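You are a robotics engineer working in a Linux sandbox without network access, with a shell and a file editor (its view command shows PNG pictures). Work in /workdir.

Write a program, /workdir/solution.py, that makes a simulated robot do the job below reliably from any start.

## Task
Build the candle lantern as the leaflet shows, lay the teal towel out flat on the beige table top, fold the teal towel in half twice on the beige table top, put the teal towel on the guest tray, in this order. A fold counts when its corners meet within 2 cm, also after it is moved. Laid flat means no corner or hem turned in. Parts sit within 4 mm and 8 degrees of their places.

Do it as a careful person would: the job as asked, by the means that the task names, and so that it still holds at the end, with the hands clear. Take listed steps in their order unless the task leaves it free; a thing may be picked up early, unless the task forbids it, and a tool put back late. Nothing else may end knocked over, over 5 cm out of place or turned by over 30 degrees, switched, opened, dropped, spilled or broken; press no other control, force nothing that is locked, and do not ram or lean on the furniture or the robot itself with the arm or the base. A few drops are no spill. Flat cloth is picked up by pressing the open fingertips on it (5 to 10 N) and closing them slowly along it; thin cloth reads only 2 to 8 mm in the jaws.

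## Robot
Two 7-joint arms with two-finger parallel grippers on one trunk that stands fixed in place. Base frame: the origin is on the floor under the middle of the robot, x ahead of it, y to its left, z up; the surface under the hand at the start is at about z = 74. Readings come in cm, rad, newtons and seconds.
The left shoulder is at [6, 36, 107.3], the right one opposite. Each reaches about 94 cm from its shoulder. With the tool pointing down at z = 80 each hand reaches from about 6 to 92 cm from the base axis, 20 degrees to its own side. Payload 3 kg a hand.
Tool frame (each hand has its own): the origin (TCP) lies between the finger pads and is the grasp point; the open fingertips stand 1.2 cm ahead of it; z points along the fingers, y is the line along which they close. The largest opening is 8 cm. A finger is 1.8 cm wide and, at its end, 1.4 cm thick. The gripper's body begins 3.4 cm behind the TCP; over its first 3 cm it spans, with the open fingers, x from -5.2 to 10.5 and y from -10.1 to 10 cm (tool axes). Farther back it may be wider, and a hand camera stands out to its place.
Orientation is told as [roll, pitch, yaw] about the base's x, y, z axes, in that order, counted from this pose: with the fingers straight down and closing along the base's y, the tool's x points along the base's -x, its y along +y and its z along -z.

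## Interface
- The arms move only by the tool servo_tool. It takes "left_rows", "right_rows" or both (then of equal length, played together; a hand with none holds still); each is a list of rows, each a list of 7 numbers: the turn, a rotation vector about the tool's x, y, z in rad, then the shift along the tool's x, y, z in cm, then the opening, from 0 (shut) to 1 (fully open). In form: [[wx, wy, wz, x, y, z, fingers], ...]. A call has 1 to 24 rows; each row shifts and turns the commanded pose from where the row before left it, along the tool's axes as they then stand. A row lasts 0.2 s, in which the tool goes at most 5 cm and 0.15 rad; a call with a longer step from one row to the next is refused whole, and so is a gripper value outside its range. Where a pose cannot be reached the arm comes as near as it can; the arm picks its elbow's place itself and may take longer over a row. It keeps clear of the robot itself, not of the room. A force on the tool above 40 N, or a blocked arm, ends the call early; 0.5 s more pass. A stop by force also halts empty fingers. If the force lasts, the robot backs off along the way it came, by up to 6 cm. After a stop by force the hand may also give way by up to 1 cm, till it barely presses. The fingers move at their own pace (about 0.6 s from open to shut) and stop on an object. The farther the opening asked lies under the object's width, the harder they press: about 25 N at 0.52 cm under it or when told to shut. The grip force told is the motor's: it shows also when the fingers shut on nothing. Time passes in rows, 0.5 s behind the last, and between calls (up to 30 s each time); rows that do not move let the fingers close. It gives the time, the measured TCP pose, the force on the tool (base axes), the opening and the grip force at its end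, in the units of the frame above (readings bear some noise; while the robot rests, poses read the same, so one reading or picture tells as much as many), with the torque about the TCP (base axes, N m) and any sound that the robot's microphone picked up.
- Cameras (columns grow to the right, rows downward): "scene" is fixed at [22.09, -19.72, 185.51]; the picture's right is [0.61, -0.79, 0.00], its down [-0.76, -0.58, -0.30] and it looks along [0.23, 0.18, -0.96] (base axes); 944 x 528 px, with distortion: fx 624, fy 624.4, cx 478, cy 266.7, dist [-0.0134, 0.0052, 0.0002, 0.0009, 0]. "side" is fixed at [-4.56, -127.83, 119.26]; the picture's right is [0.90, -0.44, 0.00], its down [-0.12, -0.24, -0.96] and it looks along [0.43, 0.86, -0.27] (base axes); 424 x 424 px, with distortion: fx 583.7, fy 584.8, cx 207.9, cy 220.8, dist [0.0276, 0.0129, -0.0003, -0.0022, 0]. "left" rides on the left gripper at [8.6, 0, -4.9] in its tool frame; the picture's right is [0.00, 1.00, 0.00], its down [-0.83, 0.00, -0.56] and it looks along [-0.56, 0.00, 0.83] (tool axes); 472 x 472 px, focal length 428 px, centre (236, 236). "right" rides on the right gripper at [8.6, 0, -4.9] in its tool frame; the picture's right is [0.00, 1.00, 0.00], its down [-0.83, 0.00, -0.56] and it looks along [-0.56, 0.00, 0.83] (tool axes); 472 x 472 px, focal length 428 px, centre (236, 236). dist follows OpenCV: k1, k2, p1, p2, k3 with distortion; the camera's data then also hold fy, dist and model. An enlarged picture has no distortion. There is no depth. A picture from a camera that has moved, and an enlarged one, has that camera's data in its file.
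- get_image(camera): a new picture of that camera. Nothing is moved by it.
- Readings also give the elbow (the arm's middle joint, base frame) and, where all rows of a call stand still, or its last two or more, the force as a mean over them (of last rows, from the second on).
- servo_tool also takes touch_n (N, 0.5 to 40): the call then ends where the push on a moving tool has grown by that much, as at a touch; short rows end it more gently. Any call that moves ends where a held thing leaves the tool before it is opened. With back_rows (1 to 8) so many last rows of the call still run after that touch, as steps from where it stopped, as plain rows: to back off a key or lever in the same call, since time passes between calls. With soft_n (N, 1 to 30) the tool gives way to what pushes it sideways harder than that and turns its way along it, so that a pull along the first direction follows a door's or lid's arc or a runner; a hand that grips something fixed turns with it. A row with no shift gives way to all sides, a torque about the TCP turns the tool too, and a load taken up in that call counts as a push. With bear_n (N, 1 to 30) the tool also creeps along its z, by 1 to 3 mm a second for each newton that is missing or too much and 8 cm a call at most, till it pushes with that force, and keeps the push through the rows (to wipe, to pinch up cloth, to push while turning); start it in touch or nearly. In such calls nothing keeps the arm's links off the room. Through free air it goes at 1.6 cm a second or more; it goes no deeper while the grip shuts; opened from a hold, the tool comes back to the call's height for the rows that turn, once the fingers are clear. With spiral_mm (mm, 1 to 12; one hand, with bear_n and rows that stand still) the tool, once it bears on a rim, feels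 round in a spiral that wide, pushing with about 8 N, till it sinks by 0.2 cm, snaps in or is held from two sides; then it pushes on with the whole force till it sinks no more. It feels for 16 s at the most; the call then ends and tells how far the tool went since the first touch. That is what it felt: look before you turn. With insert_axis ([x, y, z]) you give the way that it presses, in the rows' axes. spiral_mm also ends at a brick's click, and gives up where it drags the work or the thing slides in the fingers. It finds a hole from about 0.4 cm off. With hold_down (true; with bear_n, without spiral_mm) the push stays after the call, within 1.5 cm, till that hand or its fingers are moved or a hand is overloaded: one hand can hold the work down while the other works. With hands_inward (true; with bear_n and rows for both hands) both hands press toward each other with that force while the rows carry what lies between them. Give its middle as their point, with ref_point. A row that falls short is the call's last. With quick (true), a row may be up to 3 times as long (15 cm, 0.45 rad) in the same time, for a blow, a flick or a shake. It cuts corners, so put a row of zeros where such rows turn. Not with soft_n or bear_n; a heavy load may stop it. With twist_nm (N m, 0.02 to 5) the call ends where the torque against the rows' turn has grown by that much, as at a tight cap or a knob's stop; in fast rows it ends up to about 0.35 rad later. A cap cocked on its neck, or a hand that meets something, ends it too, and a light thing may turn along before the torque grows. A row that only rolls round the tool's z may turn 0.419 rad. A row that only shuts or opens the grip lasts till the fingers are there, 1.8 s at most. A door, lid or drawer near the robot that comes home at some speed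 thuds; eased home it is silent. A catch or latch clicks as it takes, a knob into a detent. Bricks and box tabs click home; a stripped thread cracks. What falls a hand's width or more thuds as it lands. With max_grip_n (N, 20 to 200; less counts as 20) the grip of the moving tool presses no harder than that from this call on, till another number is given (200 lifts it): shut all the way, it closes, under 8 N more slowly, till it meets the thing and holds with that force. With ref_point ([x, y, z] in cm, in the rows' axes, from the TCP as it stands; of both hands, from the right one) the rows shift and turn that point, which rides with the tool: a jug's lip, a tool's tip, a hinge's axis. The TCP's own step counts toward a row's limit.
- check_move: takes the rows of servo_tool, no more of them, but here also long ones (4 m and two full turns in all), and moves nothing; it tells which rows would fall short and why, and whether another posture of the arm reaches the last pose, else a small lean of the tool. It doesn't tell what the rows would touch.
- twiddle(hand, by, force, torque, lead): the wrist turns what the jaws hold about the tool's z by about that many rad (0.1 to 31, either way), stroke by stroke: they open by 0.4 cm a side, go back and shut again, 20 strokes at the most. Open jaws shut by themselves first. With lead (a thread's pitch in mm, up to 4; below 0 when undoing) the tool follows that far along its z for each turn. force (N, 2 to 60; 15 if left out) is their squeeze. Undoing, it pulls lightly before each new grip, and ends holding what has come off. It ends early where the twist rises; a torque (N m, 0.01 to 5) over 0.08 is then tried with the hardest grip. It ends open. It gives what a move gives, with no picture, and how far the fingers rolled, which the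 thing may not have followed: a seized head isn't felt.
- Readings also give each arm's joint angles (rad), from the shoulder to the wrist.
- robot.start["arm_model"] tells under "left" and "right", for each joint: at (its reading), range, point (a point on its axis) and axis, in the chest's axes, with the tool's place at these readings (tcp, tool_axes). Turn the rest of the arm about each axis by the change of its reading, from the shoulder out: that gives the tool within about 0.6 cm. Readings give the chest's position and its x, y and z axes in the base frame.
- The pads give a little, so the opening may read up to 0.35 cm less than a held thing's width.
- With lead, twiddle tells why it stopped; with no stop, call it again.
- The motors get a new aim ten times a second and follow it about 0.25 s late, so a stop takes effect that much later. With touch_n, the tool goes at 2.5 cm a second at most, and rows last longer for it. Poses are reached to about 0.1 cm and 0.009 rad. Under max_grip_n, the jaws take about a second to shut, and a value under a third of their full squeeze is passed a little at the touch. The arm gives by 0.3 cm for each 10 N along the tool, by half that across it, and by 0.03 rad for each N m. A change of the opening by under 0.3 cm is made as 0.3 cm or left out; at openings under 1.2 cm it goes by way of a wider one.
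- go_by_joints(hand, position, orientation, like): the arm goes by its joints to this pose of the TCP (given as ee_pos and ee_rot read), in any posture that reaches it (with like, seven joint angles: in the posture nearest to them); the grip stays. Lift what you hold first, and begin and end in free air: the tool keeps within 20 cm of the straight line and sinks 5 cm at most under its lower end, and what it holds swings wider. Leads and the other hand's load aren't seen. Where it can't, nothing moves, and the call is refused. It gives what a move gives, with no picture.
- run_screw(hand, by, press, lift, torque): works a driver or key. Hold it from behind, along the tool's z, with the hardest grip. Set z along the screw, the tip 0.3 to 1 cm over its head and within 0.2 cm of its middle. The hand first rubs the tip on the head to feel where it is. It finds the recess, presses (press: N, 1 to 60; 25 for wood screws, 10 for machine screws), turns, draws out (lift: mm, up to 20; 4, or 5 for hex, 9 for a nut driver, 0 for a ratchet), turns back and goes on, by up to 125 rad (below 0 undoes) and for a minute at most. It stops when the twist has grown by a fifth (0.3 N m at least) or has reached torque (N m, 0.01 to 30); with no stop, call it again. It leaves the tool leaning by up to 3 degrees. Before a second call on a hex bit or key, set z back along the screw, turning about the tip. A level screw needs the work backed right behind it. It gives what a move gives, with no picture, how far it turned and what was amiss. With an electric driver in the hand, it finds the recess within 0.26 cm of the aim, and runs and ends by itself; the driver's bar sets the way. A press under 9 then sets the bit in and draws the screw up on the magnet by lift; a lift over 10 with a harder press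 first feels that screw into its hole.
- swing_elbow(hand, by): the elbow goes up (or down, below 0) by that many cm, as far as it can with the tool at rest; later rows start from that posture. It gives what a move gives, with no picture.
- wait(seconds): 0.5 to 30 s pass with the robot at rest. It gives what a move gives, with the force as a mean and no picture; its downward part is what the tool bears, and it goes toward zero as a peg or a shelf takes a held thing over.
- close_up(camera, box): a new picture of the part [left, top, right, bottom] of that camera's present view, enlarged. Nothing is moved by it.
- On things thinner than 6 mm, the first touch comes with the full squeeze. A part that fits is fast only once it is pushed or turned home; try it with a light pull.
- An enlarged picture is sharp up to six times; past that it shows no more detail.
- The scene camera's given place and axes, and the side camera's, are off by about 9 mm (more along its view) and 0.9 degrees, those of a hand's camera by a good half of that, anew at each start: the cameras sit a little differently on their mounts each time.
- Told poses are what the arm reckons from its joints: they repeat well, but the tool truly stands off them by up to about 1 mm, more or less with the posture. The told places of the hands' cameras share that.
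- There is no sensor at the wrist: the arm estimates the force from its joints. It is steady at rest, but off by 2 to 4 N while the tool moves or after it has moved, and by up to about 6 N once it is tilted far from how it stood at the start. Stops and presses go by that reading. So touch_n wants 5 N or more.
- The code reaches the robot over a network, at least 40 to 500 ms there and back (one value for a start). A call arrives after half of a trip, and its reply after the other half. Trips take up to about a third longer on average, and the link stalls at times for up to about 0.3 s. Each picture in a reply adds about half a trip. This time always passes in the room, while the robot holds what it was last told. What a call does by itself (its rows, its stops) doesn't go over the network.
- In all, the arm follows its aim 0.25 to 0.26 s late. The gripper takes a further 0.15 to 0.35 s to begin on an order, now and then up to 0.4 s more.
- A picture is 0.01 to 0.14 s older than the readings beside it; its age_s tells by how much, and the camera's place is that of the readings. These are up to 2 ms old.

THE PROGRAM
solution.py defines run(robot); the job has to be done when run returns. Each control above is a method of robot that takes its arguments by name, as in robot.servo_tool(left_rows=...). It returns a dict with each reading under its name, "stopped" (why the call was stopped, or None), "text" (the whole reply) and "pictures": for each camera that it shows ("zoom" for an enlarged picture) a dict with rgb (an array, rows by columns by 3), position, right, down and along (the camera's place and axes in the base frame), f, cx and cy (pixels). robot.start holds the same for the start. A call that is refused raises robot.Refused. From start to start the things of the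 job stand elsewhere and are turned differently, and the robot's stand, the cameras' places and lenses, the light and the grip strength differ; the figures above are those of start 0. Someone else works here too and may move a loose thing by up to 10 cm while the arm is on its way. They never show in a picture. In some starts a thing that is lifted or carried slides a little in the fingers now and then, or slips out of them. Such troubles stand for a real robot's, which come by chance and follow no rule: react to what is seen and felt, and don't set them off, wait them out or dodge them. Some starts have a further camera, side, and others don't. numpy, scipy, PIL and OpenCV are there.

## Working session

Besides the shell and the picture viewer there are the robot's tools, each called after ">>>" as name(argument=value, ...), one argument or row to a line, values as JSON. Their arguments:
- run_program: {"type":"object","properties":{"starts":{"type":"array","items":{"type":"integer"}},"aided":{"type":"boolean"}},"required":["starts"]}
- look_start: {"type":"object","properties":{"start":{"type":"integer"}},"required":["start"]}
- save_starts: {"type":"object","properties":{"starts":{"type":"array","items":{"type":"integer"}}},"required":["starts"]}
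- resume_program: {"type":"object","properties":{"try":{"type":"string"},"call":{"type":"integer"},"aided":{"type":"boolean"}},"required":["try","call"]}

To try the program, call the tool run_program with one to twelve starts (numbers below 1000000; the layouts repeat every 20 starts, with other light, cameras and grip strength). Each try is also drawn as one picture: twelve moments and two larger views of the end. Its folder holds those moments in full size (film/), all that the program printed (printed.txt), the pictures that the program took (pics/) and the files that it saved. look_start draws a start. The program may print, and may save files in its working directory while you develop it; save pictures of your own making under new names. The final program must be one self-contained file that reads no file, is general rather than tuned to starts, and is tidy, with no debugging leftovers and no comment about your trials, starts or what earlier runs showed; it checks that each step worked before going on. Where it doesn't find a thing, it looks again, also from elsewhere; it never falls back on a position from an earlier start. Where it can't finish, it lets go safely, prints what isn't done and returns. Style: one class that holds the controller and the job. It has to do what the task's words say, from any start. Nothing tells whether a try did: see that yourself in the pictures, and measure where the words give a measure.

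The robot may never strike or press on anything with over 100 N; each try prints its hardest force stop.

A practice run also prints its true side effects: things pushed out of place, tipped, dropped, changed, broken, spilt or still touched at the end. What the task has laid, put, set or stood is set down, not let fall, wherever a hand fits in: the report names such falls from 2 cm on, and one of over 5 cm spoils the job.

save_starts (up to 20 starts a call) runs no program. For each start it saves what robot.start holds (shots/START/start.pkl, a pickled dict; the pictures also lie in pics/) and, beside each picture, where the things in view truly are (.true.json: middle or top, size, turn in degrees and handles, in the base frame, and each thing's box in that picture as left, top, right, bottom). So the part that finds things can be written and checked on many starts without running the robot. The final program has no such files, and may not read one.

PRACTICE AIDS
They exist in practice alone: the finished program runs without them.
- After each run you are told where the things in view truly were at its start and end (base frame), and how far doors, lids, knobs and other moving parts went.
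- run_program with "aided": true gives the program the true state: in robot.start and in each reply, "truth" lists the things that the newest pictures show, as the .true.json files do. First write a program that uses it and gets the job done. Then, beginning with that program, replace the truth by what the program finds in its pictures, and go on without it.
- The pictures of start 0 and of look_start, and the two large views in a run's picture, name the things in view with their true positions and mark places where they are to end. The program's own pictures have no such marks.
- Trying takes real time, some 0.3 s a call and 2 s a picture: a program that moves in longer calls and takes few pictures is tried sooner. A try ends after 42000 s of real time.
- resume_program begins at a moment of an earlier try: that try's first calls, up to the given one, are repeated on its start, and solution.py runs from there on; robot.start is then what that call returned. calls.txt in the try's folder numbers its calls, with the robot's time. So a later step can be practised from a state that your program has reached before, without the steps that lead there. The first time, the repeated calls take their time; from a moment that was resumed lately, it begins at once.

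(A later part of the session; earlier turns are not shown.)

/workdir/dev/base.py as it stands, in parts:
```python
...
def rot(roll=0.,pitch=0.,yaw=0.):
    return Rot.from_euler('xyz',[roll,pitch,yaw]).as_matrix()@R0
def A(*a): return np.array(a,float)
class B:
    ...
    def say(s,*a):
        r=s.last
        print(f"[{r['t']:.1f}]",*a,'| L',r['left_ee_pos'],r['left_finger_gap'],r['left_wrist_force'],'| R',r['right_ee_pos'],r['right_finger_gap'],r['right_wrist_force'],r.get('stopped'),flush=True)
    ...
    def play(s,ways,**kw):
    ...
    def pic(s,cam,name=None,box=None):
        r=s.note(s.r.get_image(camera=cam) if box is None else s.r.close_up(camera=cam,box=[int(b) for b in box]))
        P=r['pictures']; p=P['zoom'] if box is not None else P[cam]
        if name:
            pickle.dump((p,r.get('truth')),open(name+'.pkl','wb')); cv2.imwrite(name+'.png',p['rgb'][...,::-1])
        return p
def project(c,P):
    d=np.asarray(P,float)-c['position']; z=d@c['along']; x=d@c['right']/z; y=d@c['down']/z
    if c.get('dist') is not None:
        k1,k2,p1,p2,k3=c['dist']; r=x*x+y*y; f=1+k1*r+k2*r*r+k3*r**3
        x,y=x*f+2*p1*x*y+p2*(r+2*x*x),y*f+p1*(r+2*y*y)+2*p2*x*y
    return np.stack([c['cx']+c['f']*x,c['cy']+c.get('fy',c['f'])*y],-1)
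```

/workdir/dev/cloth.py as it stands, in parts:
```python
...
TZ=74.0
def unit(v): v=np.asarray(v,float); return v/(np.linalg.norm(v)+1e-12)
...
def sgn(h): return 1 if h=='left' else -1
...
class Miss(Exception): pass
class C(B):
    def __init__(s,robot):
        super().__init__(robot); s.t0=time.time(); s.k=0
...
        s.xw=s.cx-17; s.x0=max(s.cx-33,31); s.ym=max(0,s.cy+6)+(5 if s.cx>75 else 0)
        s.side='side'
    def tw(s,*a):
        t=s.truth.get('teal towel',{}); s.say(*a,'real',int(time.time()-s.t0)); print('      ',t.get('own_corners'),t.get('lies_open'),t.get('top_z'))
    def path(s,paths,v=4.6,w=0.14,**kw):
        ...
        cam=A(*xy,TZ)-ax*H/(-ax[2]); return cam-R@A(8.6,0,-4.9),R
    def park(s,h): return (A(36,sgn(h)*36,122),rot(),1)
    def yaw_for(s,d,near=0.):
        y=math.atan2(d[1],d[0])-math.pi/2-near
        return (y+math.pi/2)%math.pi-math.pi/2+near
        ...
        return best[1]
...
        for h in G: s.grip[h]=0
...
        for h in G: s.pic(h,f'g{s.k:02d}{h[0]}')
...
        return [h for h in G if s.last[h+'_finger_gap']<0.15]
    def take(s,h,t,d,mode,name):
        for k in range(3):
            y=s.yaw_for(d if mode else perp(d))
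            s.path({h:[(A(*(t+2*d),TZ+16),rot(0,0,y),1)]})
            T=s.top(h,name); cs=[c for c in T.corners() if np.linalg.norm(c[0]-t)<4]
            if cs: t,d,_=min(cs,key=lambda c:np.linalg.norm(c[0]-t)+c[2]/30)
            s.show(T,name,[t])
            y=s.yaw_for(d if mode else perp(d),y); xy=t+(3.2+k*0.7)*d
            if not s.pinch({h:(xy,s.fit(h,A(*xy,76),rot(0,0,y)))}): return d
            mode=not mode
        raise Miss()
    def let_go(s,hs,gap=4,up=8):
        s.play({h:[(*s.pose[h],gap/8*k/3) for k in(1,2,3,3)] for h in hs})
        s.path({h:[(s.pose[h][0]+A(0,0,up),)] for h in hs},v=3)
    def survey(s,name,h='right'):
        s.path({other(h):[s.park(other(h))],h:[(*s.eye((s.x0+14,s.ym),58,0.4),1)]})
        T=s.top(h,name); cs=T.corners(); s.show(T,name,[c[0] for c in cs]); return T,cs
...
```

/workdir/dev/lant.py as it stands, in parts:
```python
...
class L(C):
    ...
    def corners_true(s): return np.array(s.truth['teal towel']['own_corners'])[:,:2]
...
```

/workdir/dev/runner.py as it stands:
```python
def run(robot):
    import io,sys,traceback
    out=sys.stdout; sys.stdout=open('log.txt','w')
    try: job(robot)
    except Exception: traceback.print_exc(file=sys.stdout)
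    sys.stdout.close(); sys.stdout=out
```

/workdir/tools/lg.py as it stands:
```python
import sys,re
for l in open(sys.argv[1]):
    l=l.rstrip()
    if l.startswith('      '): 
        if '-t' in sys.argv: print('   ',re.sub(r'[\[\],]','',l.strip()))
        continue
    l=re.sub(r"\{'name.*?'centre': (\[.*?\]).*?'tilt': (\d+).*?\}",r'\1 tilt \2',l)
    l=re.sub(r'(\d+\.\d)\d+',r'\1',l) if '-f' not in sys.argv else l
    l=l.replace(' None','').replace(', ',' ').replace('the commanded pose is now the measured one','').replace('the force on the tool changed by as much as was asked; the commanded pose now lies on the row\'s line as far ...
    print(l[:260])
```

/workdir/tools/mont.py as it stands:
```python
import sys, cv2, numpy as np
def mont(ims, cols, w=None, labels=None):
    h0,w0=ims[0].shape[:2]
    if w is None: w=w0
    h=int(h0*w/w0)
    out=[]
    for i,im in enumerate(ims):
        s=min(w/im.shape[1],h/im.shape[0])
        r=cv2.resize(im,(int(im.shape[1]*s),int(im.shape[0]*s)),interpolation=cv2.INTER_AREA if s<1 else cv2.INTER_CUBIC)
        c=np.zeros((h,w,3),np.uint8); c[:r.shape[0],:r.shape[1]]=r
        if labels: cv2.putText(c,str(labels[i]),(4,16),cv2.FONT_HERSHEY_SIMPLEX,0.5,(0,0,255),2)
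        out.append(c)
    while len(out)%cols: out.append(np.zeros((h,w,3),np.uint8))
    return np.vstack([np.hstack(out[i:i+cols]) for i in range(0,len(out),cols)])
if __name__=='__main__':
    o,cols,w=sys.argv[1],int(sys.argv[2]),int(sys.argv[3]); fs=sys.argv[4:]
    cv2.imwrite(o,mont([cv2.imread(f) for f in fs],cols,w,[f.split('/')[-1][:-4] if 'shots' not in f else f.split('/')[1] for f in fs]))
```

```bash
cd /workdir; grep -h TRIAL runs/007_*/log.txt | sed 's/TRIAL //' | sort -k1,1 -k3,3n -k5,5n; grep -l Traceback runs/007_*/log.txt
```

```text
across gap 4 F 5 n 6 tilt 0 cz 74.3 f0 -0.2 | press 1.1 76.19 0.2 | shut 2.2 75.83 -0.1 0.0 21.1 | lift 0.0
across gap 4 F 5 n 6 tilt 0 cz 74.3 f0 -1.4 | press 1.1 75.87 -2.2 | shut 8.1 75.64 4.0 0.0 14.0 | lift 0.0
across gap 4 F 7 n 6 tilt 0 cz 74.3 f0 -0.2 | press 1.1 75.73 3.2 | shut 4.0 75.68 7.8 0.0 28.6 | lift 0.0
across gap 4 F 7 n 6 tilt 0 cz 74.3 f0 3.4 | press 0.9 76.0 3.1 | shut 2.6 75.71 6.3 0.0 22.3 | lift 0.0
across gap 4 F 7 n 6 tilt 0 cz 74.3 f0 3.9 | press 1.0 76.2 4.3 | shut 3.4 75.86 7.0 0.0 20.4 | lift 0.0
across gap 4 F 10 n 14 tilt 0 cz 74.3 f0 6.1 | press 1.1 76.4 3.0 | shut 5.4 76.32 11.5 0.98 32.3 | lift 0.8
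across gap 6 F 7 n 14 tilt 0 cz 70.6 f0 0.1 | press 1.3 75.85 1.6 | shut 6.8 75.63 6.6 0.38 34.2 | lift 0.38
across gap 6 F 10 n 6 tilt 0 cz 74.3 f0 0.6 | press 1.0 75.76 2.3 | shut 8.3 75.59 10.3 0.42 39.3 | lift 0.42
across gap 8 F 7 n 14 tilt 0 cz 74.6 f0 1.9 | press 1.0 75.96 1.6 | shut 4.7 75.73 5.7 0.92 29.5 | lift 0.92
across gap 8 F 7 n 6 tilt 0 cz 74.3 f0 -0.5 | press 1.0 75.74 -0.2 | shut 9.4 75.58 7.1 0.65 9.1 | lift 0.65
across gap 8 F 7 n 6 tilt 0 cz 74.3 f0 0.5 | press 1.0 75.76 2.2 | shut 4.7 75.63 7.5 0.46 40.2 | lift 0.46
across gap 8 F 10 n 14 tilt 0 cz 71.2 f0 0.7 | press 0.9 75.55 4.9 | shut 8.6 75.61 9.7 0.63 8.5 | lift 0.56
across gap 8 F 10 n 14 tilt 0 cz 74.3 f0 -0.5 | press 1.1 75.59 4.0 | shut 9.9 75.54 9.2 0.49 32.1 | lift 0.45
across gap 8 F 10 n 14 tilt 0 cz 74.3 f0 -1.0 | press 1.0 75.66 4.2 | shut 8.9 75.6 10.2 0.69 16.5 | lift 0.69
across gap 8 F 10 n 6 tilt 0 cz 74.3 f0 0.4 | press 1.0 75.68 2.7 | shut 9.0 75.56 10.1 0.63 15.4 | lift 0.46
along gap 4 F 5 n 6 tilt 0 cz 74.3 f0 -0.3 | press 1.0 75.9 -0.3 | shut 8.8 75.66 5.3 0.58 3.6 | lift 0.25
along gap 4 F 5 n 6 tilt 0 cz 74.3 f0 -0.8 | press 1.1 76.14 -0.5 | shut 8.1 75.63 4.9 0.0 11.4 | lift 0.0
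along gap 4 F 7 n 14 tilt 0 cz 73.5 f0 -0.6 | press 1.0 75.77 -0.2 | shut 4.3 75.58 6.9 0.43 25.1 | lift 0.43
along gap 4 F 10 n 14 tilt 0 cz 74.3 f0 0.2 | press 1.0 75.7 3.4 | shut 4.7 75.62 9.7 0.45 45.2 | lift 0.45
along gap 4 F 10 n 14 tilt 0 cz 74.4 f0 1.5 | press 1.2 75.79 0.8 | shut 4.5 75.56 9.9 0.43 33.8 | lift 0.42
along gap 4 F 10 n 6 tilt 0 cz 74.3 f0 0.6 | press 1.3 75.8 -0.4 | shut 8.3 75.57 10.1 0.62 4.8 | lift 0.61
along gap 6 F 5 n 6 tilt 0 cz 70.3 f0 -0.5 | press 1.0 75.84 1.5 | shut 17.5 75.7 5.1 0.69 5.9 | lift 0.67
along gap 6 F 7 n 6 tilt 0 cz 74.3 f0 0.3 | press 1.1 75.85 4.1 | shut 8.8 75.74 6.6 0.74 4.2 | lift 0.71
along gap 6 F 10 n 6 tilt 0 cz 74.3 f0 0.2 | press 1.1 75.61 6.1 | shut 3.8 75.57 9.3 0.63 22.5 | lift 0.59
along gap 6 F 10 n 6 tilt 0 cz 74.3 f0 1.1 | press 1.1 75.93 5.1 | shut 8.4 75.83 9.8 0.65 26.8 | lift 0.65
along gap 8 F 5 n 6 tilt 0 cz 74.3 f0 0.9 | press 0.9 76.2 4.1 | shut 2.4 76.24 4.6 0.0 30.8 | lift 0.0
along gap 8 F 7 n 14 tilt 0 cz 74.3 f0 1.5 | press 1.2 75.77 3.5 | shut 5.0 75.68 5.8 0.81 21.5 | lift 0.81
along gap 8 F 7 n 14 tilt 0 cz 74.3 f0 1.9 | press 1.1 75.96 0.4 | shut 9.5 75.59 7.1 0.66 18.0 | lift 0.66
along gap 8 F 7 n 14 tilt 0 cz 74.5 f0 0.2 | press 1.3 75.73 2.3 | shut 4.6 75.62 6.6 0.86 33.7 | lift 0.85
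along gap 8 F 7 n 6 tilt 0 cz 74.3 f0 0.1 | press 1.1 75.71 1.4 | shut 3.7 75.65 2.1 1.26 5.6 | lift 0.91
along gap 8 F 10 n 14 tilt 0 cz 74.3 f0 0.9 | press 1.0 75.91 3.8 | shut 8.9 75.78 10.3 0.7 9.3 | lift 0.67
along gap 8 F 10 n 14 tilt 0 cz 74.3 f0 0.9 | press 1.2 75.75 2.2 | shut 4.4 75.59 8.5 0.91 34.3 | lift 0.9
along gap 8 F 10 n 14 tilt 0 cz 74.3 f0 1.2 | press 1.1 75.79 3.0 | shut 10.8 75.71 11.9 0.94 31.9 | lift 0.91
scoop gap 4 F 5 n 14 tilt 0.0 cz 74.3 f0 3.5 | press 0.9 76.37 3.1 | shut 5.8 75.7 4.8 0.0 28.3 | lift 0.0
scoop gap 4 F 5 n 14 tilt 0.08 cz 74.3 f0 -0.4 | press 1.1 75.91 0.3 | shut 3.9 75.54 4.7 0.4 28.4 | lift 0.4
scoop gap 4 F 5 n 6 tilt 0.08 cz 74.3 f0 0.6 | press 1.1 75.95 0.8 | shut 7.5 75.59 4.9 0.59 6.0 | lift 0.29
scoop gap 4 F 7 n 6 tilt 0.0 cz 74.3 f0 0.4 | press 1.1 75.69 2.3 | shut 7.8 75.58 7.2 0.71 4.0 | lift 0.4
scoop gap 4 F 10 n 14 tilt 0.0 cz 72.9 f0 -1.4 | press 0.9 75.58 6.0 | shut 4.0 75.55 9.9 0.43 26.2 | lift 0.43
scoop gap 4 F 10 n 14 tilt 0.08 cz 74.3 f0 0.4 | press 1.0 75.71 0.5 | shut 4.3 75.57 9.5 0.34 39.6 | lift 0.32
scoop gap 4 F 10 n 6 tilt 0.0 cz 74.3 f0 2.7 | press 1.0 76.18 3.1 | shut 2.3 75.72 3.6 0.0 28.0 | lift 0.0
scoop gap 4 F 10 n 6 tilt 0.08 cz 67.8 f0 0.0 | press 1.3 75.72 0.5 | shut 2.7 75.48 12.4 0.0 26.5 | lift 0.0
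scoop gap 6 F 5 n 14 tilt 0.08 cz 74.3 f0 -0.4 | press 1.0 76.12 1.2 | shut 4.1 75.6 4.4 0.41 45.0 | lift 0.41
scoop gap 6 F 5 n 6 tilt 0.08 cz 74.3 f0 -1.6 | press 1.0 75.92 -2.0 | shut 7.6 75.54 4.2 0.76 3.7 | lift 0.43
scoop gap 6 F 5 n 6 tilt 0.08 cz 74.3 f0 2.3 | press 1.0 76.41 2.9 | shut 7.1 75.78 5.2 0.0 0.0 | lift 0.0
scoop gap 6 F 7 n 14 tilt 0.0 cz 74.3 f0 -0.6 | press 1.0 75.74 -0.6 | shut 7.4 75.58 7.6 0.5 25.0 | lift 0.47
scoop gap 6 F 7 n 6 tilt 0.0 cz 74.3 f0 -0.1 | press 0.9 75.67 0.6 | shut 12.4 75.55 8.9 0.46 30.4 | lift 0.46
scoop gap 6 F 7 n 6 tilt 0.08 cz 67.5 f0 0.2 | press 1.0 75.89 1.5 | shut 8.1 75.75 7.0 0.66 6.7 | lift 0.65
scoop gap 6 F 7 n 6 tilt 0.08 cz 74.3 f0 1.2 | press 1.0 76.26 1.8 | shut 2.4 75.87 2.3 0.0 21.9 | lift 0.0
scoop gap 6 F 10 n 14 tilt 0.0 cz 74.3 f0 -0.3 | press 1.0 75.76 0.6 | shut 5.7 75.55 10.7 0.45 28.0 | lift 0.42
scoop gap 6 F 10 n 14 tilt 0.0 cz 74.3 f0 0.9 | press 1.0 76.05 2.2 | shut 11.0 75.54 9.9 0.62 11.4 | lift 0.5
scoop gap 6 F 10 n 14 tilt 0.0 cz 74.3 f0 2.3 | press 0.9 76.23 3.6 | shut 9.6 75.63 9.6 0.65 13.2 | lift 0.62
scoop gap 6 F 10 n 14 tilt 0.08 cz 74.3 f0 4.1 | press 1.0 76.34 6.6 | shut 4.1 76.16 9.4 0.9 38.9 | lift 0.9
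scoop gap 8 F 5 n 14 tilt 0.08 cz 74.3 f0 0.2 | press 1.0 76.27 0.7 | shut 12.8 75.52 5.0 0.65 8.5 | lift 0.43
scoop gap 8 F 5 n 14 tilt 0.08 cz 74.3 f0 0.5 | press 1.1 75.98 0.7 | shut 11.6 75.68 5.5 0.66 8.3 | lift 0.65
scoop gap 8 F 5 n 14 tilt 0.08 cz 74.3 f0 1.6 | press 1.0 76.05 1.4 | shut 13.2 75.56 5.2 0.64 10.1 | lift 0.62
scoop gap 8 F 5 n 14 tilt 0.08 cz 74.3 f0 3.2 | press 1.0 76.33 2.7 | shut 10.8 75.84 5.2 0.6 7.5 | lift 0.6
scoop gap 8 F 7 n 14 tilt 0.0 cz 74.3 f0 -0.2 | press 0.9 75.7 1.8 | shut 9.0 75.57 7.0 0.63 12.6 | lift 0.49
scoop gap 8 F 7 n 14 tilt 0.0 cz 74.3 f0 0.9 | press 1.1 75.84 0.3 | shut 11.2 75.64 6.7 0.63 10.3 | lift 0.62
scoop gap 8 F 7 n 14 tilt 0.08 cz 74.3 f0 3.6 | press 1.1 76.2 5.3 | shut 4.5 76.02 7.0 1.04 36.9 | lift 1.04
scoop gap 8 F 7 n 6 tilt 0.08 cz 74.3 f0 1.5 | press 1.0 76.07 1.7 | shut 13.4 75.66 7.4 0.59 7.8 | lift 0.53
runs/007_start137/log.txt
runs/007_start177/log.txt
```

```bash
cd /workdir
python3 - <<'E'
s=open('dev/cloth.py').read()
a=s.index("    def pinch(s,G"); b=s.index("    def take(")
s=s[:a]+'''    def pinch(s,G,gap=5.0,force=9.5,thick=0.5):
        s.path({h:[(A(*xy,TZ+thick+6),R,gap/8),(A(*xy,TZ+thick+2.4),)] for h,(xy,R) in G.items()},v=3)
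        t=s.last['t']; f0=np.mean([s.last[h+'_wrist_force'][2] for h in G])
        s.path({h:[(A(*xy,TZ+thick+1.1),)] for h,(xy,R) in G.items()},v=0.5,touch_n=8)
        s.say('touch',round(s.last['t']-t,1)); n=math.ceil((gap-1.3)/0.36)
        r=s.play({h:[(*s.pose[h],g/8) for g in [gap]*3+list(np.linspace(gap,1.3,n+1)[1:])+[0]] for h in G},bear_n=float(np.clip(force+f0,force-1,force+3)))
        for h in G: s.grip[h]=0
        s.say('pinched',round(s.last['t']-t,1),[s.last[h+'_finger_force'] for h in G])
        for h in G: s.pic(h,f'g{s.k:02d}{h[0]}')
        s.path({h:[(s.pose[h][0]+A(0,0,2.),)] for h in G},v=1.5)
        s.say('lifted',[s.last[h+'_finger_force'] for h in G])
        return [h for h in G if s.last[h+'_finger_gap']<0.15]
'''+s[b:]
s=s.replace("s.cx,s.cy=s.truth['beige table top_top']['top'][:2]","s.cx,s.cy=A(*s.truth['guest tray']['centre'][:2]).round(1)+A(13,34.5)")
s=s.replace("if 'beige table top_top' not in s.truth or 'leaflet' not in s.truth or 'guest tray' not in s.truth: s.pic('scene'); s.pic('left'); s.pic('right')","if 'teal towel' not in s.truth or 'guest tray' not in s.truth: s.pic('scene')")
s=s.replace("s.side='side' if 'side' in robot.start.get('pictures',{}) else 'scene'","s.side='side'")
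s=s.replace("(A(max(s.xw-6,42),sgn(h)*32,110),rot(),1)","(A(36,sgn(h)*36,122),rot(),1)")
open('dev/cloth.py','w').write(s)
open('dev/runner.py','w').write('''def run(robot):
    import io,sys,traceback
    out=sys.stdout; sys.stdout=open('log.txt','w')
    try: job(robot)
    except Exception: traceback.print_exc(file=sys.stdout)
    sys.stdout.close(); sys.stdout=out
''')
E
cat > dev/e6.py <<'E'
def job(robot):
    s=L(robot); s.pic('right'); s.tw('start')
    K=s.corners_true(); o=np.argsort(K[:,0]); near,far=K[o[:2]],K[o[2:]]; near=near[np.argsort(near[:,1])]; far=far[np.argsort(far[:,1])]
    G={};Tg={}
    for i,h in enumerate(('right','left')):
        u=unit(far[i]-near[i]); w=unit(near[1-i]-near[i]); a,b,gap=2.0,2.0,4.6
        R=rot(0,0,s.yaw_for(u,1.57*sgn(h)))
        xy=near[i]+a*u+b*w; G[h]=(xy,R); Tg[h]=far[i]-1.5*u+b*w
    s.path({h:[(A(*G[h][0],TZ+18),G[h][1],0.6)] for h in G})
    if s.pinch(G,gap): raise Miss()
    P={}
    for h in G:
        a,b=G[h][0],Tg[h]; R=Rot.from_rotvec(A(0,-0.2,0)).as_matrix()@G[h][1]
        P[h]=[(A(*(a+(b-a)*f),TZ+1.2+z),R if f>0.4 else None) for f,z in((0.15,7),(0.5,12),(0.85,7),(1,3),(1,1.6))]
    s.path(P,v=2.5); s.pic('side','h1'); s.pic('left','f1l'); s.pic('right','f1r'); s.tw('fold1 held')
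    s.let_go(G); s.survey('fold1'); s.pic('side','h2')
E
cat dev/base.py dev/cloth.py dev/lant.py dev/e6.py dev/runner.py > solution.py; python3 tools/mock.py 18; tail -2 /tmp/mock/log.txt | cut -c1-150; ls shots/18/pics | grep side
```

```text
[22.3] fold1 area 323 real 0 | L [36.0, 36.0, 122.0] 8.0 [0.0, 0.0, 0.0] | R [48.93, 0.0, 124.14] 8.0 [0.0, 0.0, 0.0] None
       [[61.0, -8.5, 74.3], [74.8, -5.3, 75.4], [67.1, -28.9, 74.3], [53.9, -10.4, 75.0]] 0.28 80.1
000_side.json
000_side.png
000_side.true.json
```

>>> resume_program(
  try="runs/006_start18",
  call=138,
  aided=true,
)

```text
start 18: the program ran to its end; ended at 247 s after 1 calls; force stops 0; side effects: none; picture: runs/008_start18/film.png
truly, at the start (base frame, cm): brass candle cup middle [45.7, 14.0, 75.1], turned 26.0 degrees; votive candle middle [77.5, 14.0, 76.7], turned 110.0 degrees; amber glass chimney middle [68.1, 30.9, 78.2], turned -30.0 degrees; teal towel middle [64.9, -14.2, 76.1], its own corners [[61.0, -8.5, 74.3], [74.8, -5.3, 75.4], [67.1, -28.9, 74.3], [53.9, -10.4, 75.0]], 28% lying open; beige table top top [73.4, -14.0, 74.0], turned -90.0 degrees; guest tray top [56.9, -48.5, 74.6], turned -90.0 degrees; guest tray middle [60.4, -48.5, 75.1], turned -90.0 degrees; leaflet middle [93.0, -2.0, 87.3], turned -86.0 degrees
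truly, at the end (base frame, cm): brass candle cup middle [74.0, -48.4, 75.7], turned 26.0 degrees; votive candle middle [74.0, -48.3, 77.7], turned 110.0 degrees; amber glass chimney middle [74.0, -48.3, 79.2], turned -30.0 degrees; teal towel middle [53.3, 0.1, 74.3], its own corners [[67.6, 22.5, 74.3], [38.3, 22.3, 74.3], [38.6, -22.3, 74.6], [68.1, -22.0, 74.5]], 100% lying open; beige table top top [73.4, -14.0, 74.0], turned -90.0 degrees; guest tray top [56.9, -48.5, 74.6], turned -90.0 degrees
```

```bash
cd /workdir; d=$(ls -d runs/* | tail -1); echo $d; python3 tools/lg.py $d/log.txt -t; python3 tools/mont.py v/a.png 4 400 $d/g*.png $d/f1?.png $d/h?.png $d/v*.png
```

```text
runs/008_start18
Traceback (most recent call last):
  File "solution.py" line 388 in run
    try: job(robot)
    ~~~^^^^^^^
  File "solution.py" line 370 in job
    s=L(robot); s.pic('right'); s.tw('start')
  File "solution.py" line 124 in __init__
    s.cx,s.cy=A(*s.truth['guest tray']['centre'][:2]).round(1)+A(13,34.5)
    ~~~~~~~^^^^^^^^^^^^^^
KeyError: 'guest tray'[ WARN:0@0.007] global loadsave.cpp:275 findDecoder imread_('runs/008_start18/g*.png'): can't open/read file: check file path/integrity
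[ WARN:0@0.007] global loadsave.cpp:275 findDecoder imread_('runs/008_start18/f1?.png'): can't open/read file: check file path/integrity
[ WARN:0@0.007] global loadsave.cpp:275 findDecoder imread_('runs/008_start18/h?.png'): can't open/read file: check file path/integrity
[ WARN:0@0.007] global loadsave.cpp:275 findDecoder imread_('runs/008_start18/v*.png'): can't open/read file: check file path/integrity
Traceback (most recent call last):
  File "/workdir/tools/mont.py", line 17, in <module>
    cv2.imwrite(o,mont([cv2.imread(f) for f in fs],cols,w,[f.split('/')[-1][:-4] if 'shots' not in f else f.split('/')[1] for f in fs]))
                  ~~~~^^^^^^^^^^^^^^^^^^^^^^^^^^^^^^^^^^^^^^^^^^^^^^^^^^^^^^^^^^^^^^^^^^^^^^^^^^^^^^^^^^^^^^^^^^^^^^^^^^^^^^^^^^^^^^^^^
  File "/workdir/tools/mont.py", line 3, in mont
    h0,w0=ims[0].shape[:2]
          ^^^^^^^^^^^^
AttributeError: 'NoneType' object has no attribute 'shape'
```

View /workdir/v/a.png

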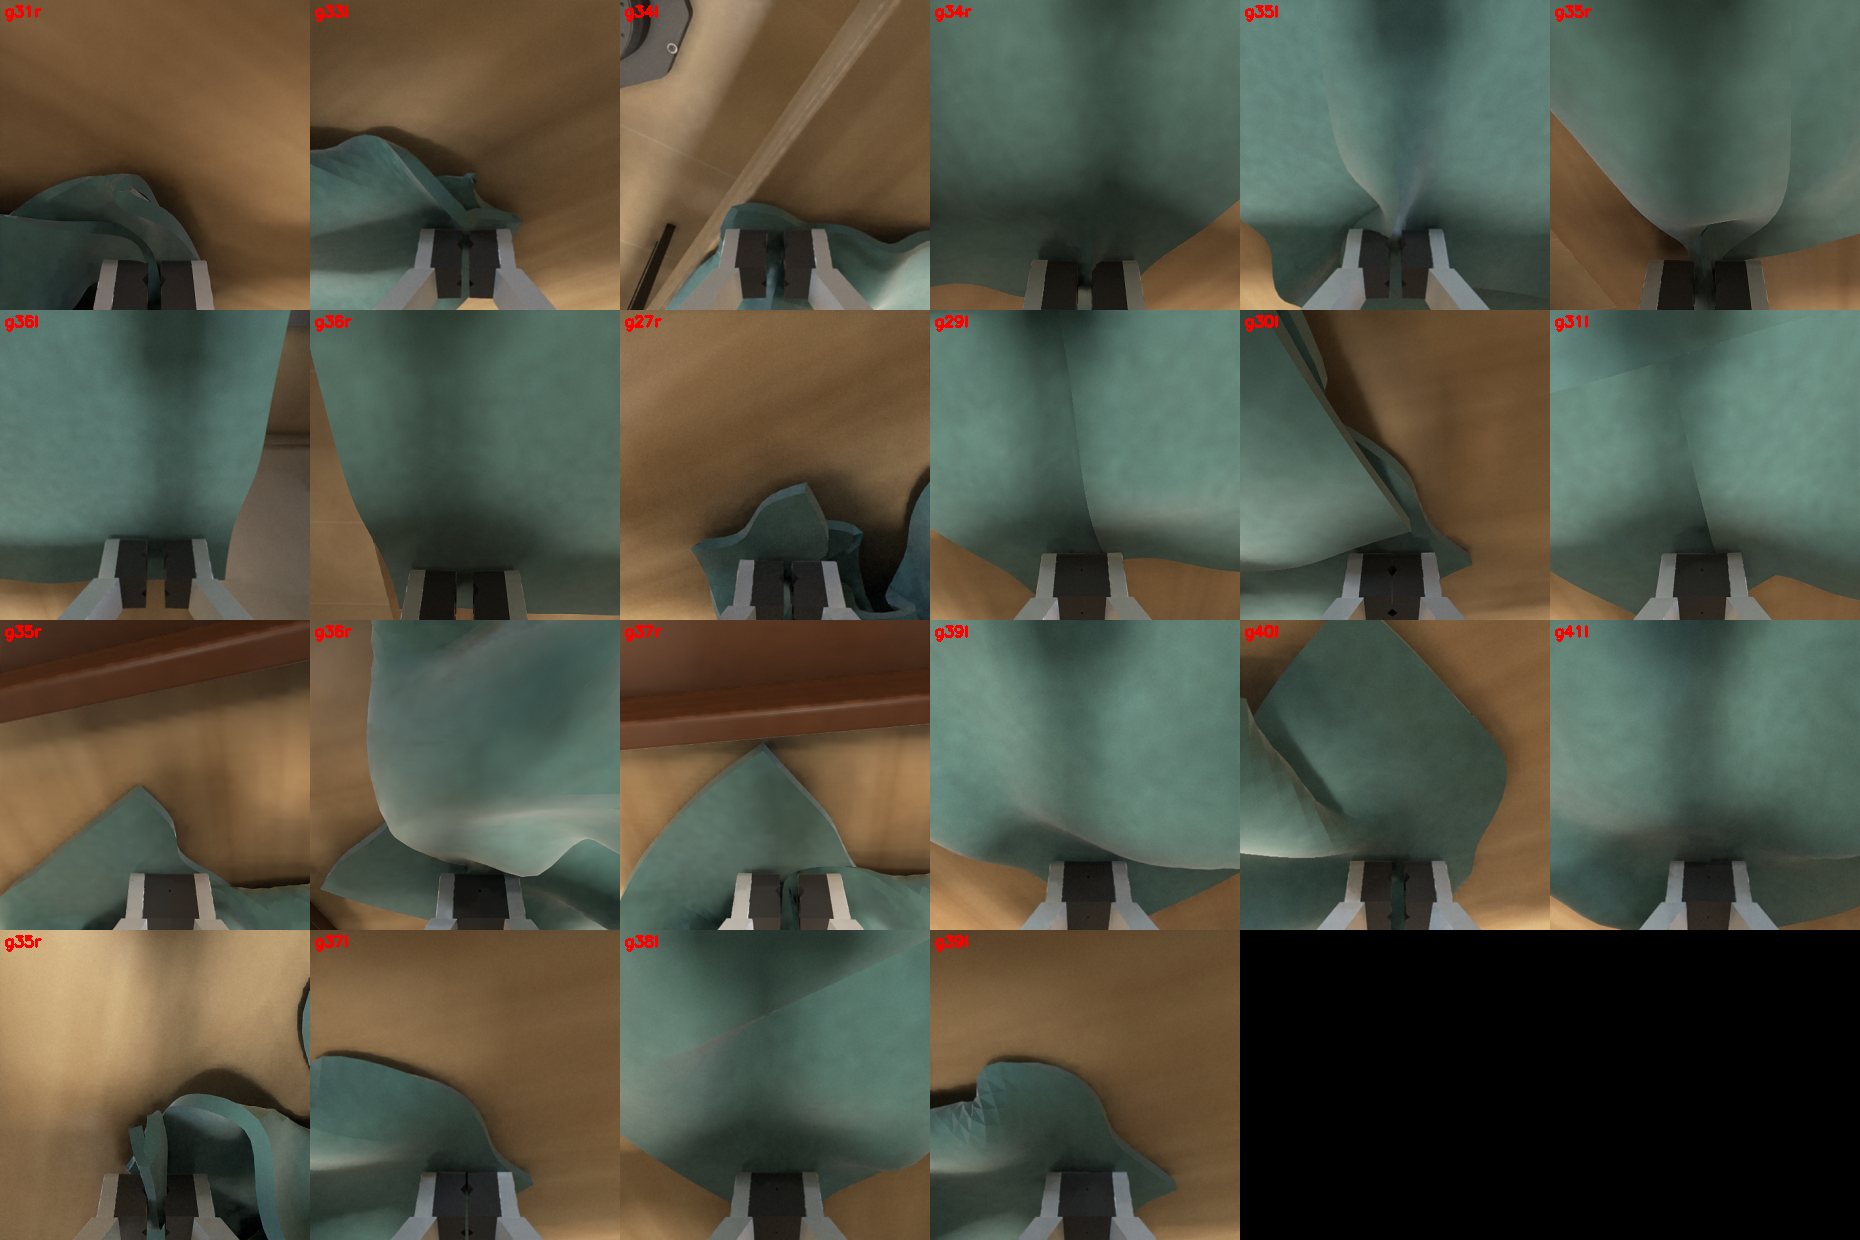

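```bash
cd /workdir
python3 - <<'E'
s=open('dev/cloth.py').read()
s=s.replace("        s.cx,s.cy=A(*s.truth['guest tray']['centre'][:2]).round(1)+A(13,34.5)","        s.cx,s.cy=s.truth['beige table top_top']['top'][:2] if 'beige table top_top' in s.truth else A(*s.truth['guest tray']['centre'][:2]).round(1)+A(13,34.5) if 'guest tray' in s.truth else (73.4,-14.0)")
open('dev/cloth.py','w').write(s)
E
cat dev/base.py dev/cloth.py dev/lant.py dev/e6.py dev/runner.py > solution.py; python3 tools/mock.py 18; tail -1 /tmp/mock/log.txt | cut -c1-50; rm -f v/a.png
```

```text
       [[61.0, -8.5, 74.3], [74.8, -5.3, 75.4], [6
```

>>> resume_program(
  try="runs/006_start18",
  call=138,
  aided=true,
)

```text
start 18: the program ran to its end; ended at 280 s after 18 calls; force stops 0; side effects: none; picture: runs/009_start18/film.png
truly, at the start (base frame, cm): brass candle cup middle [45.7, 14.0, 75.1], turned 26.0 degrees; votive candle middle [77.5, 14.0, 76.7], turned 110.0 degrees; amber glass chimney middle [68.1, 30.9, 78.2], turned -30.0 degrees; teal towel middle [64.9, -14.2, 76.1], its own corners [[61.0, -8.5, 74.3], [74.8, -5.3, 75.4], [67.1, -28.9, 74.3], [53.9, -10.4, 75.0]], 28% lying open; beige table top top [73.4, -14.0, 74.0], turned -90.0 degrees; guest tray top [56.9, -48.5, 74.6], turned -90.0 degrees; guest tray middle [60.4, -48.5, 75.1], turned -90.0 degrees; leaflet middle [93.0, -2.0, 87.3], turned -86.0 degrees
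truly, at the end (base frame, cm): brass candle cup middle [74.0, -48.4, 75.7], turned 26.0 degrees; votive candle middle [74.0, -48.3, 77.7], turned 110.0 degrees; amber glass chimney middle [74.0, -48.3, 79.2], turned -30.0 degrees; teal towel middle [61.0, 0.2, 74.6], its own corners [[64.8, 22.4, 74.3], [69.2, 22.3, 75.0], [69.1, -22.1, 74.3], [64.8, -22.2, 74.3]], 56% lying open; beige table top top [73.4, -14.0, 74.0], turned -90.0 degrees; guest tray top [56.9, -48.5, 74.6], turned -90.0 degrees
```

```bash
cd /workdir; d=$(ls -d runs/* | tail -1); echo $d; python3 tools/lg.py $d/log.txt -t; python3 tools/mont.py v/a.png 4 400 $d/g*.png $d/f1?.png $d/h?.png $d/v*.png 2>&1 | tail -1
```

```text
runs/009_start18
[246.5] start real 3 | L [50.3 32.1 110.0] 7.9 [-0.1 0.3 0.3] | R [48.9 -0.1 124.1] 7.9 [-0.4 -0.6 -1.5]
    67.6 22.5 74.3 38.3 22.3 74.3 38.6 -22.3 74.6 68.1 -22.0 74.5 1.0 74.8
[253.6] touch 1.5 | L [40.2 20.2 75.7] 4.5 [0.0 0.9 2.4] | R [40.3 -20.1 75.6] 4.7 [-2.1 -1.2 2.7]
[260.7] pinched 8.6 [0.1 0.1] | L [40.4 20.1 75.6] 1.3 [0.2 -0.6 4.0] | R [40.5 -20.0 75.7] 1.2 [-2.6 -1.5 2.4] row 13 (right hand): the held thing left the tool; 
[262.8] lifted [3.8 26.0] | L [40.4 20.1 77.5] 0.4 [-0.6 -0.3 1.1] | R [40.5 -19.9 77.5] 0.5 [-1.4 -0.9 -0.4]
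[266.4] fold1 held real 180 | L [66.1 20.5 76.6] 0.4 [-0.3 -2.1 2.7] | R [66.6 -20.0 76.6] 0.4 [-1.6 0.7 0.9]
    66.0 22.5 74.2 66.3 22.3 75.4 66.5 -21.5 77.0 66.2 -22.2 74.3 0.47 77.0
SHORT left 13.0 [ 36.  36. 122.] [43.8 31.9 112.2] [0.4 -0.6 -0.2 2.5 -0.1 1.1 0.6] row 11 (left hand): the arm was blocked (forearm on something outside);  row 11 (left hand): the arm was blocked (forearm on something outside); 
SHORT right 12.1 [ 48.9   0.         124.1] [53.5 -4.9 114.0] [0.5 0.1 -0.0 1.6 0.2 1.4 0.8] row 11 (left hand): the arm was blocked (forearm on something outside);  row 11 (left hand): the arm was blocked (forearm on something outside); 
[279.2] fold1 area 639 real 305 | L [43.8 31.9 112.2] 7.9 [-1.0 1.2 2.0] | R [53.5 -4.9 114.0] 7.9 [-2.6 -2.4 -1.3]
    64.8 22.4 74.3 69.2 22.3 75.0 69.1 -22.1 74.3 64.8 -22.2 74.3 0.56 75.9
```

View /workdir/v/a.png

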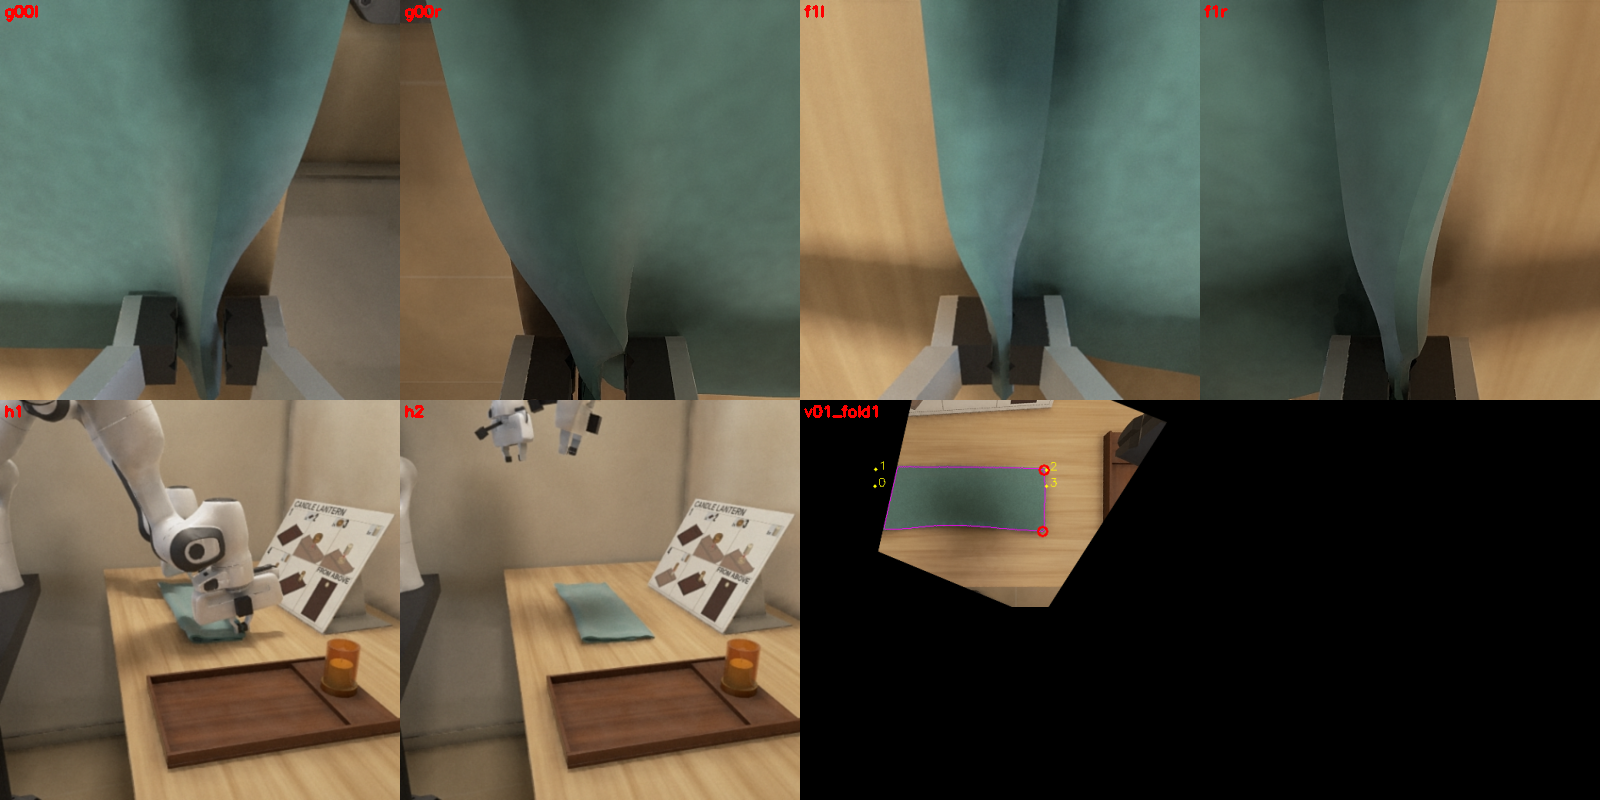

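```bash
cd /workdir
cat > dev/fk.py <<'E'
import numpy as np
from scipy.spatial.transform import Rotation as Rot
def fk(m,q):
    P=np.array(m['point']+[m['tcp']],float); Ax=np.array(m['axis'],float); T=np.array(m['tool_axes']).T
    for i in range(7):
        R=Rot.from_rotvec(Ax[i]/np.linalg.norm(Ax[i])*(q[i]-m['at'][i])).as_matrix()
        P[i+1:]=(P[i+1:]-P[i])@R.T+P[i]; Ax[i+1:]=Ax[i+1:]@R.T; T=R@T
    return P+[0,0,107.3],Ax,T
E
python3 - <<'E'
import pickle,sys,re,glob,numpy as np,cv2
sys.path.insert(0,'dev'); from fk import fk; from base import *
m=pickle.load(open('shots/18/start.pkl','rb'))['arm_model']['left']
l=[l for l in open('runs/009_start18/log.txt') if 'SHORT left' in l][0]
q=eval(re.findall(r'\[[^\]]*\]',l)[2]); P,Ax,T=fk(m,q); print(q); print(P.round(1)); print(Ax[3].round(2),Ax[5].round(2))
l=[l for l in open('runs/006_start4/log.txt') if 'SHORT left' in l][0]
q=eval(re.findall(r'\[[^\]]*\]',l)[2]); P,Ax,T=fk(m,q); print(q); print(P.round(1), T.round(2))
ims=[]
for i in (0,18,2,13):
  for f in ('p01_parts','p02_tray'):
    c,tr,r=pickle.load(open(f'runs/006_start{i}/{f}.pkl','rb')); im=c['rgb'][...,::-1].copy()
    import json; T={t['name']+('_top' if 'top' in t else ''):t for g in glob.glob(f'shots/{i}/pics/*.true.json') for t in json.load(open(g))['things']}
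    cx,cy,_=T['beige table top_top']['top']
    for d in (0,):
        pts=np.array([[cx+a,cy+b,74] for a,b in [(-34,y) for y in range(-64,65,4)]+[(x,64) for x in range(-34,35,4)]+[(x,70) for x in range(-34,35,4)]+[(-36,y) for y in range(-64,65,4)]])
        for u in project(c,pts): cv2.circle(im,(int(u[0]),int(u[1])),1,(0,0,255),-1)
    ims.append(im[::-1,::-1])
cv2.imwrite('v/a.png',np.vstack([np.hstack(ims[0::2]),np.hstack(ims[1::2])]))
E
```

```text
[0.419, -0.621, -0.279, 2.52, -0.152, 1.166, 0.634]
[[  6.   36.  107.3]
 [  6.   36.  107.3]
 [-10.8  43.5 133. ]
 [ -4.   42.9 137.6]
 [ 34.1  34.7 132.4]
 [ 34.1  34.7 132.4]
 [ 43.2  32.3 122.3]
 [ 43.8  32.  112.3]]
[ 0.19  0.97 -0.16] [ 0.24  0.97 -0.02]
[-0.108, 0.211, 0.012, 2.923, -0.185, 0.01, 0.682]
[[  6.   36.  107.3]
 [  6.   36.  107.3]
 [ 12.6  36.7 138.2]
 [ 20.6  37.5 136.5]
 [ 29.1  38.2  98.1]
 [ 29.1  38.2  98.1]
 [ 37.9  37.4  87.4]
 [ 37.8  37.4  77.4]] [[-0.83 -0.56 -0.  ]
 [-0.56  0.83 -0.  ]
 [ 0.    0.   -1.  ]]
```

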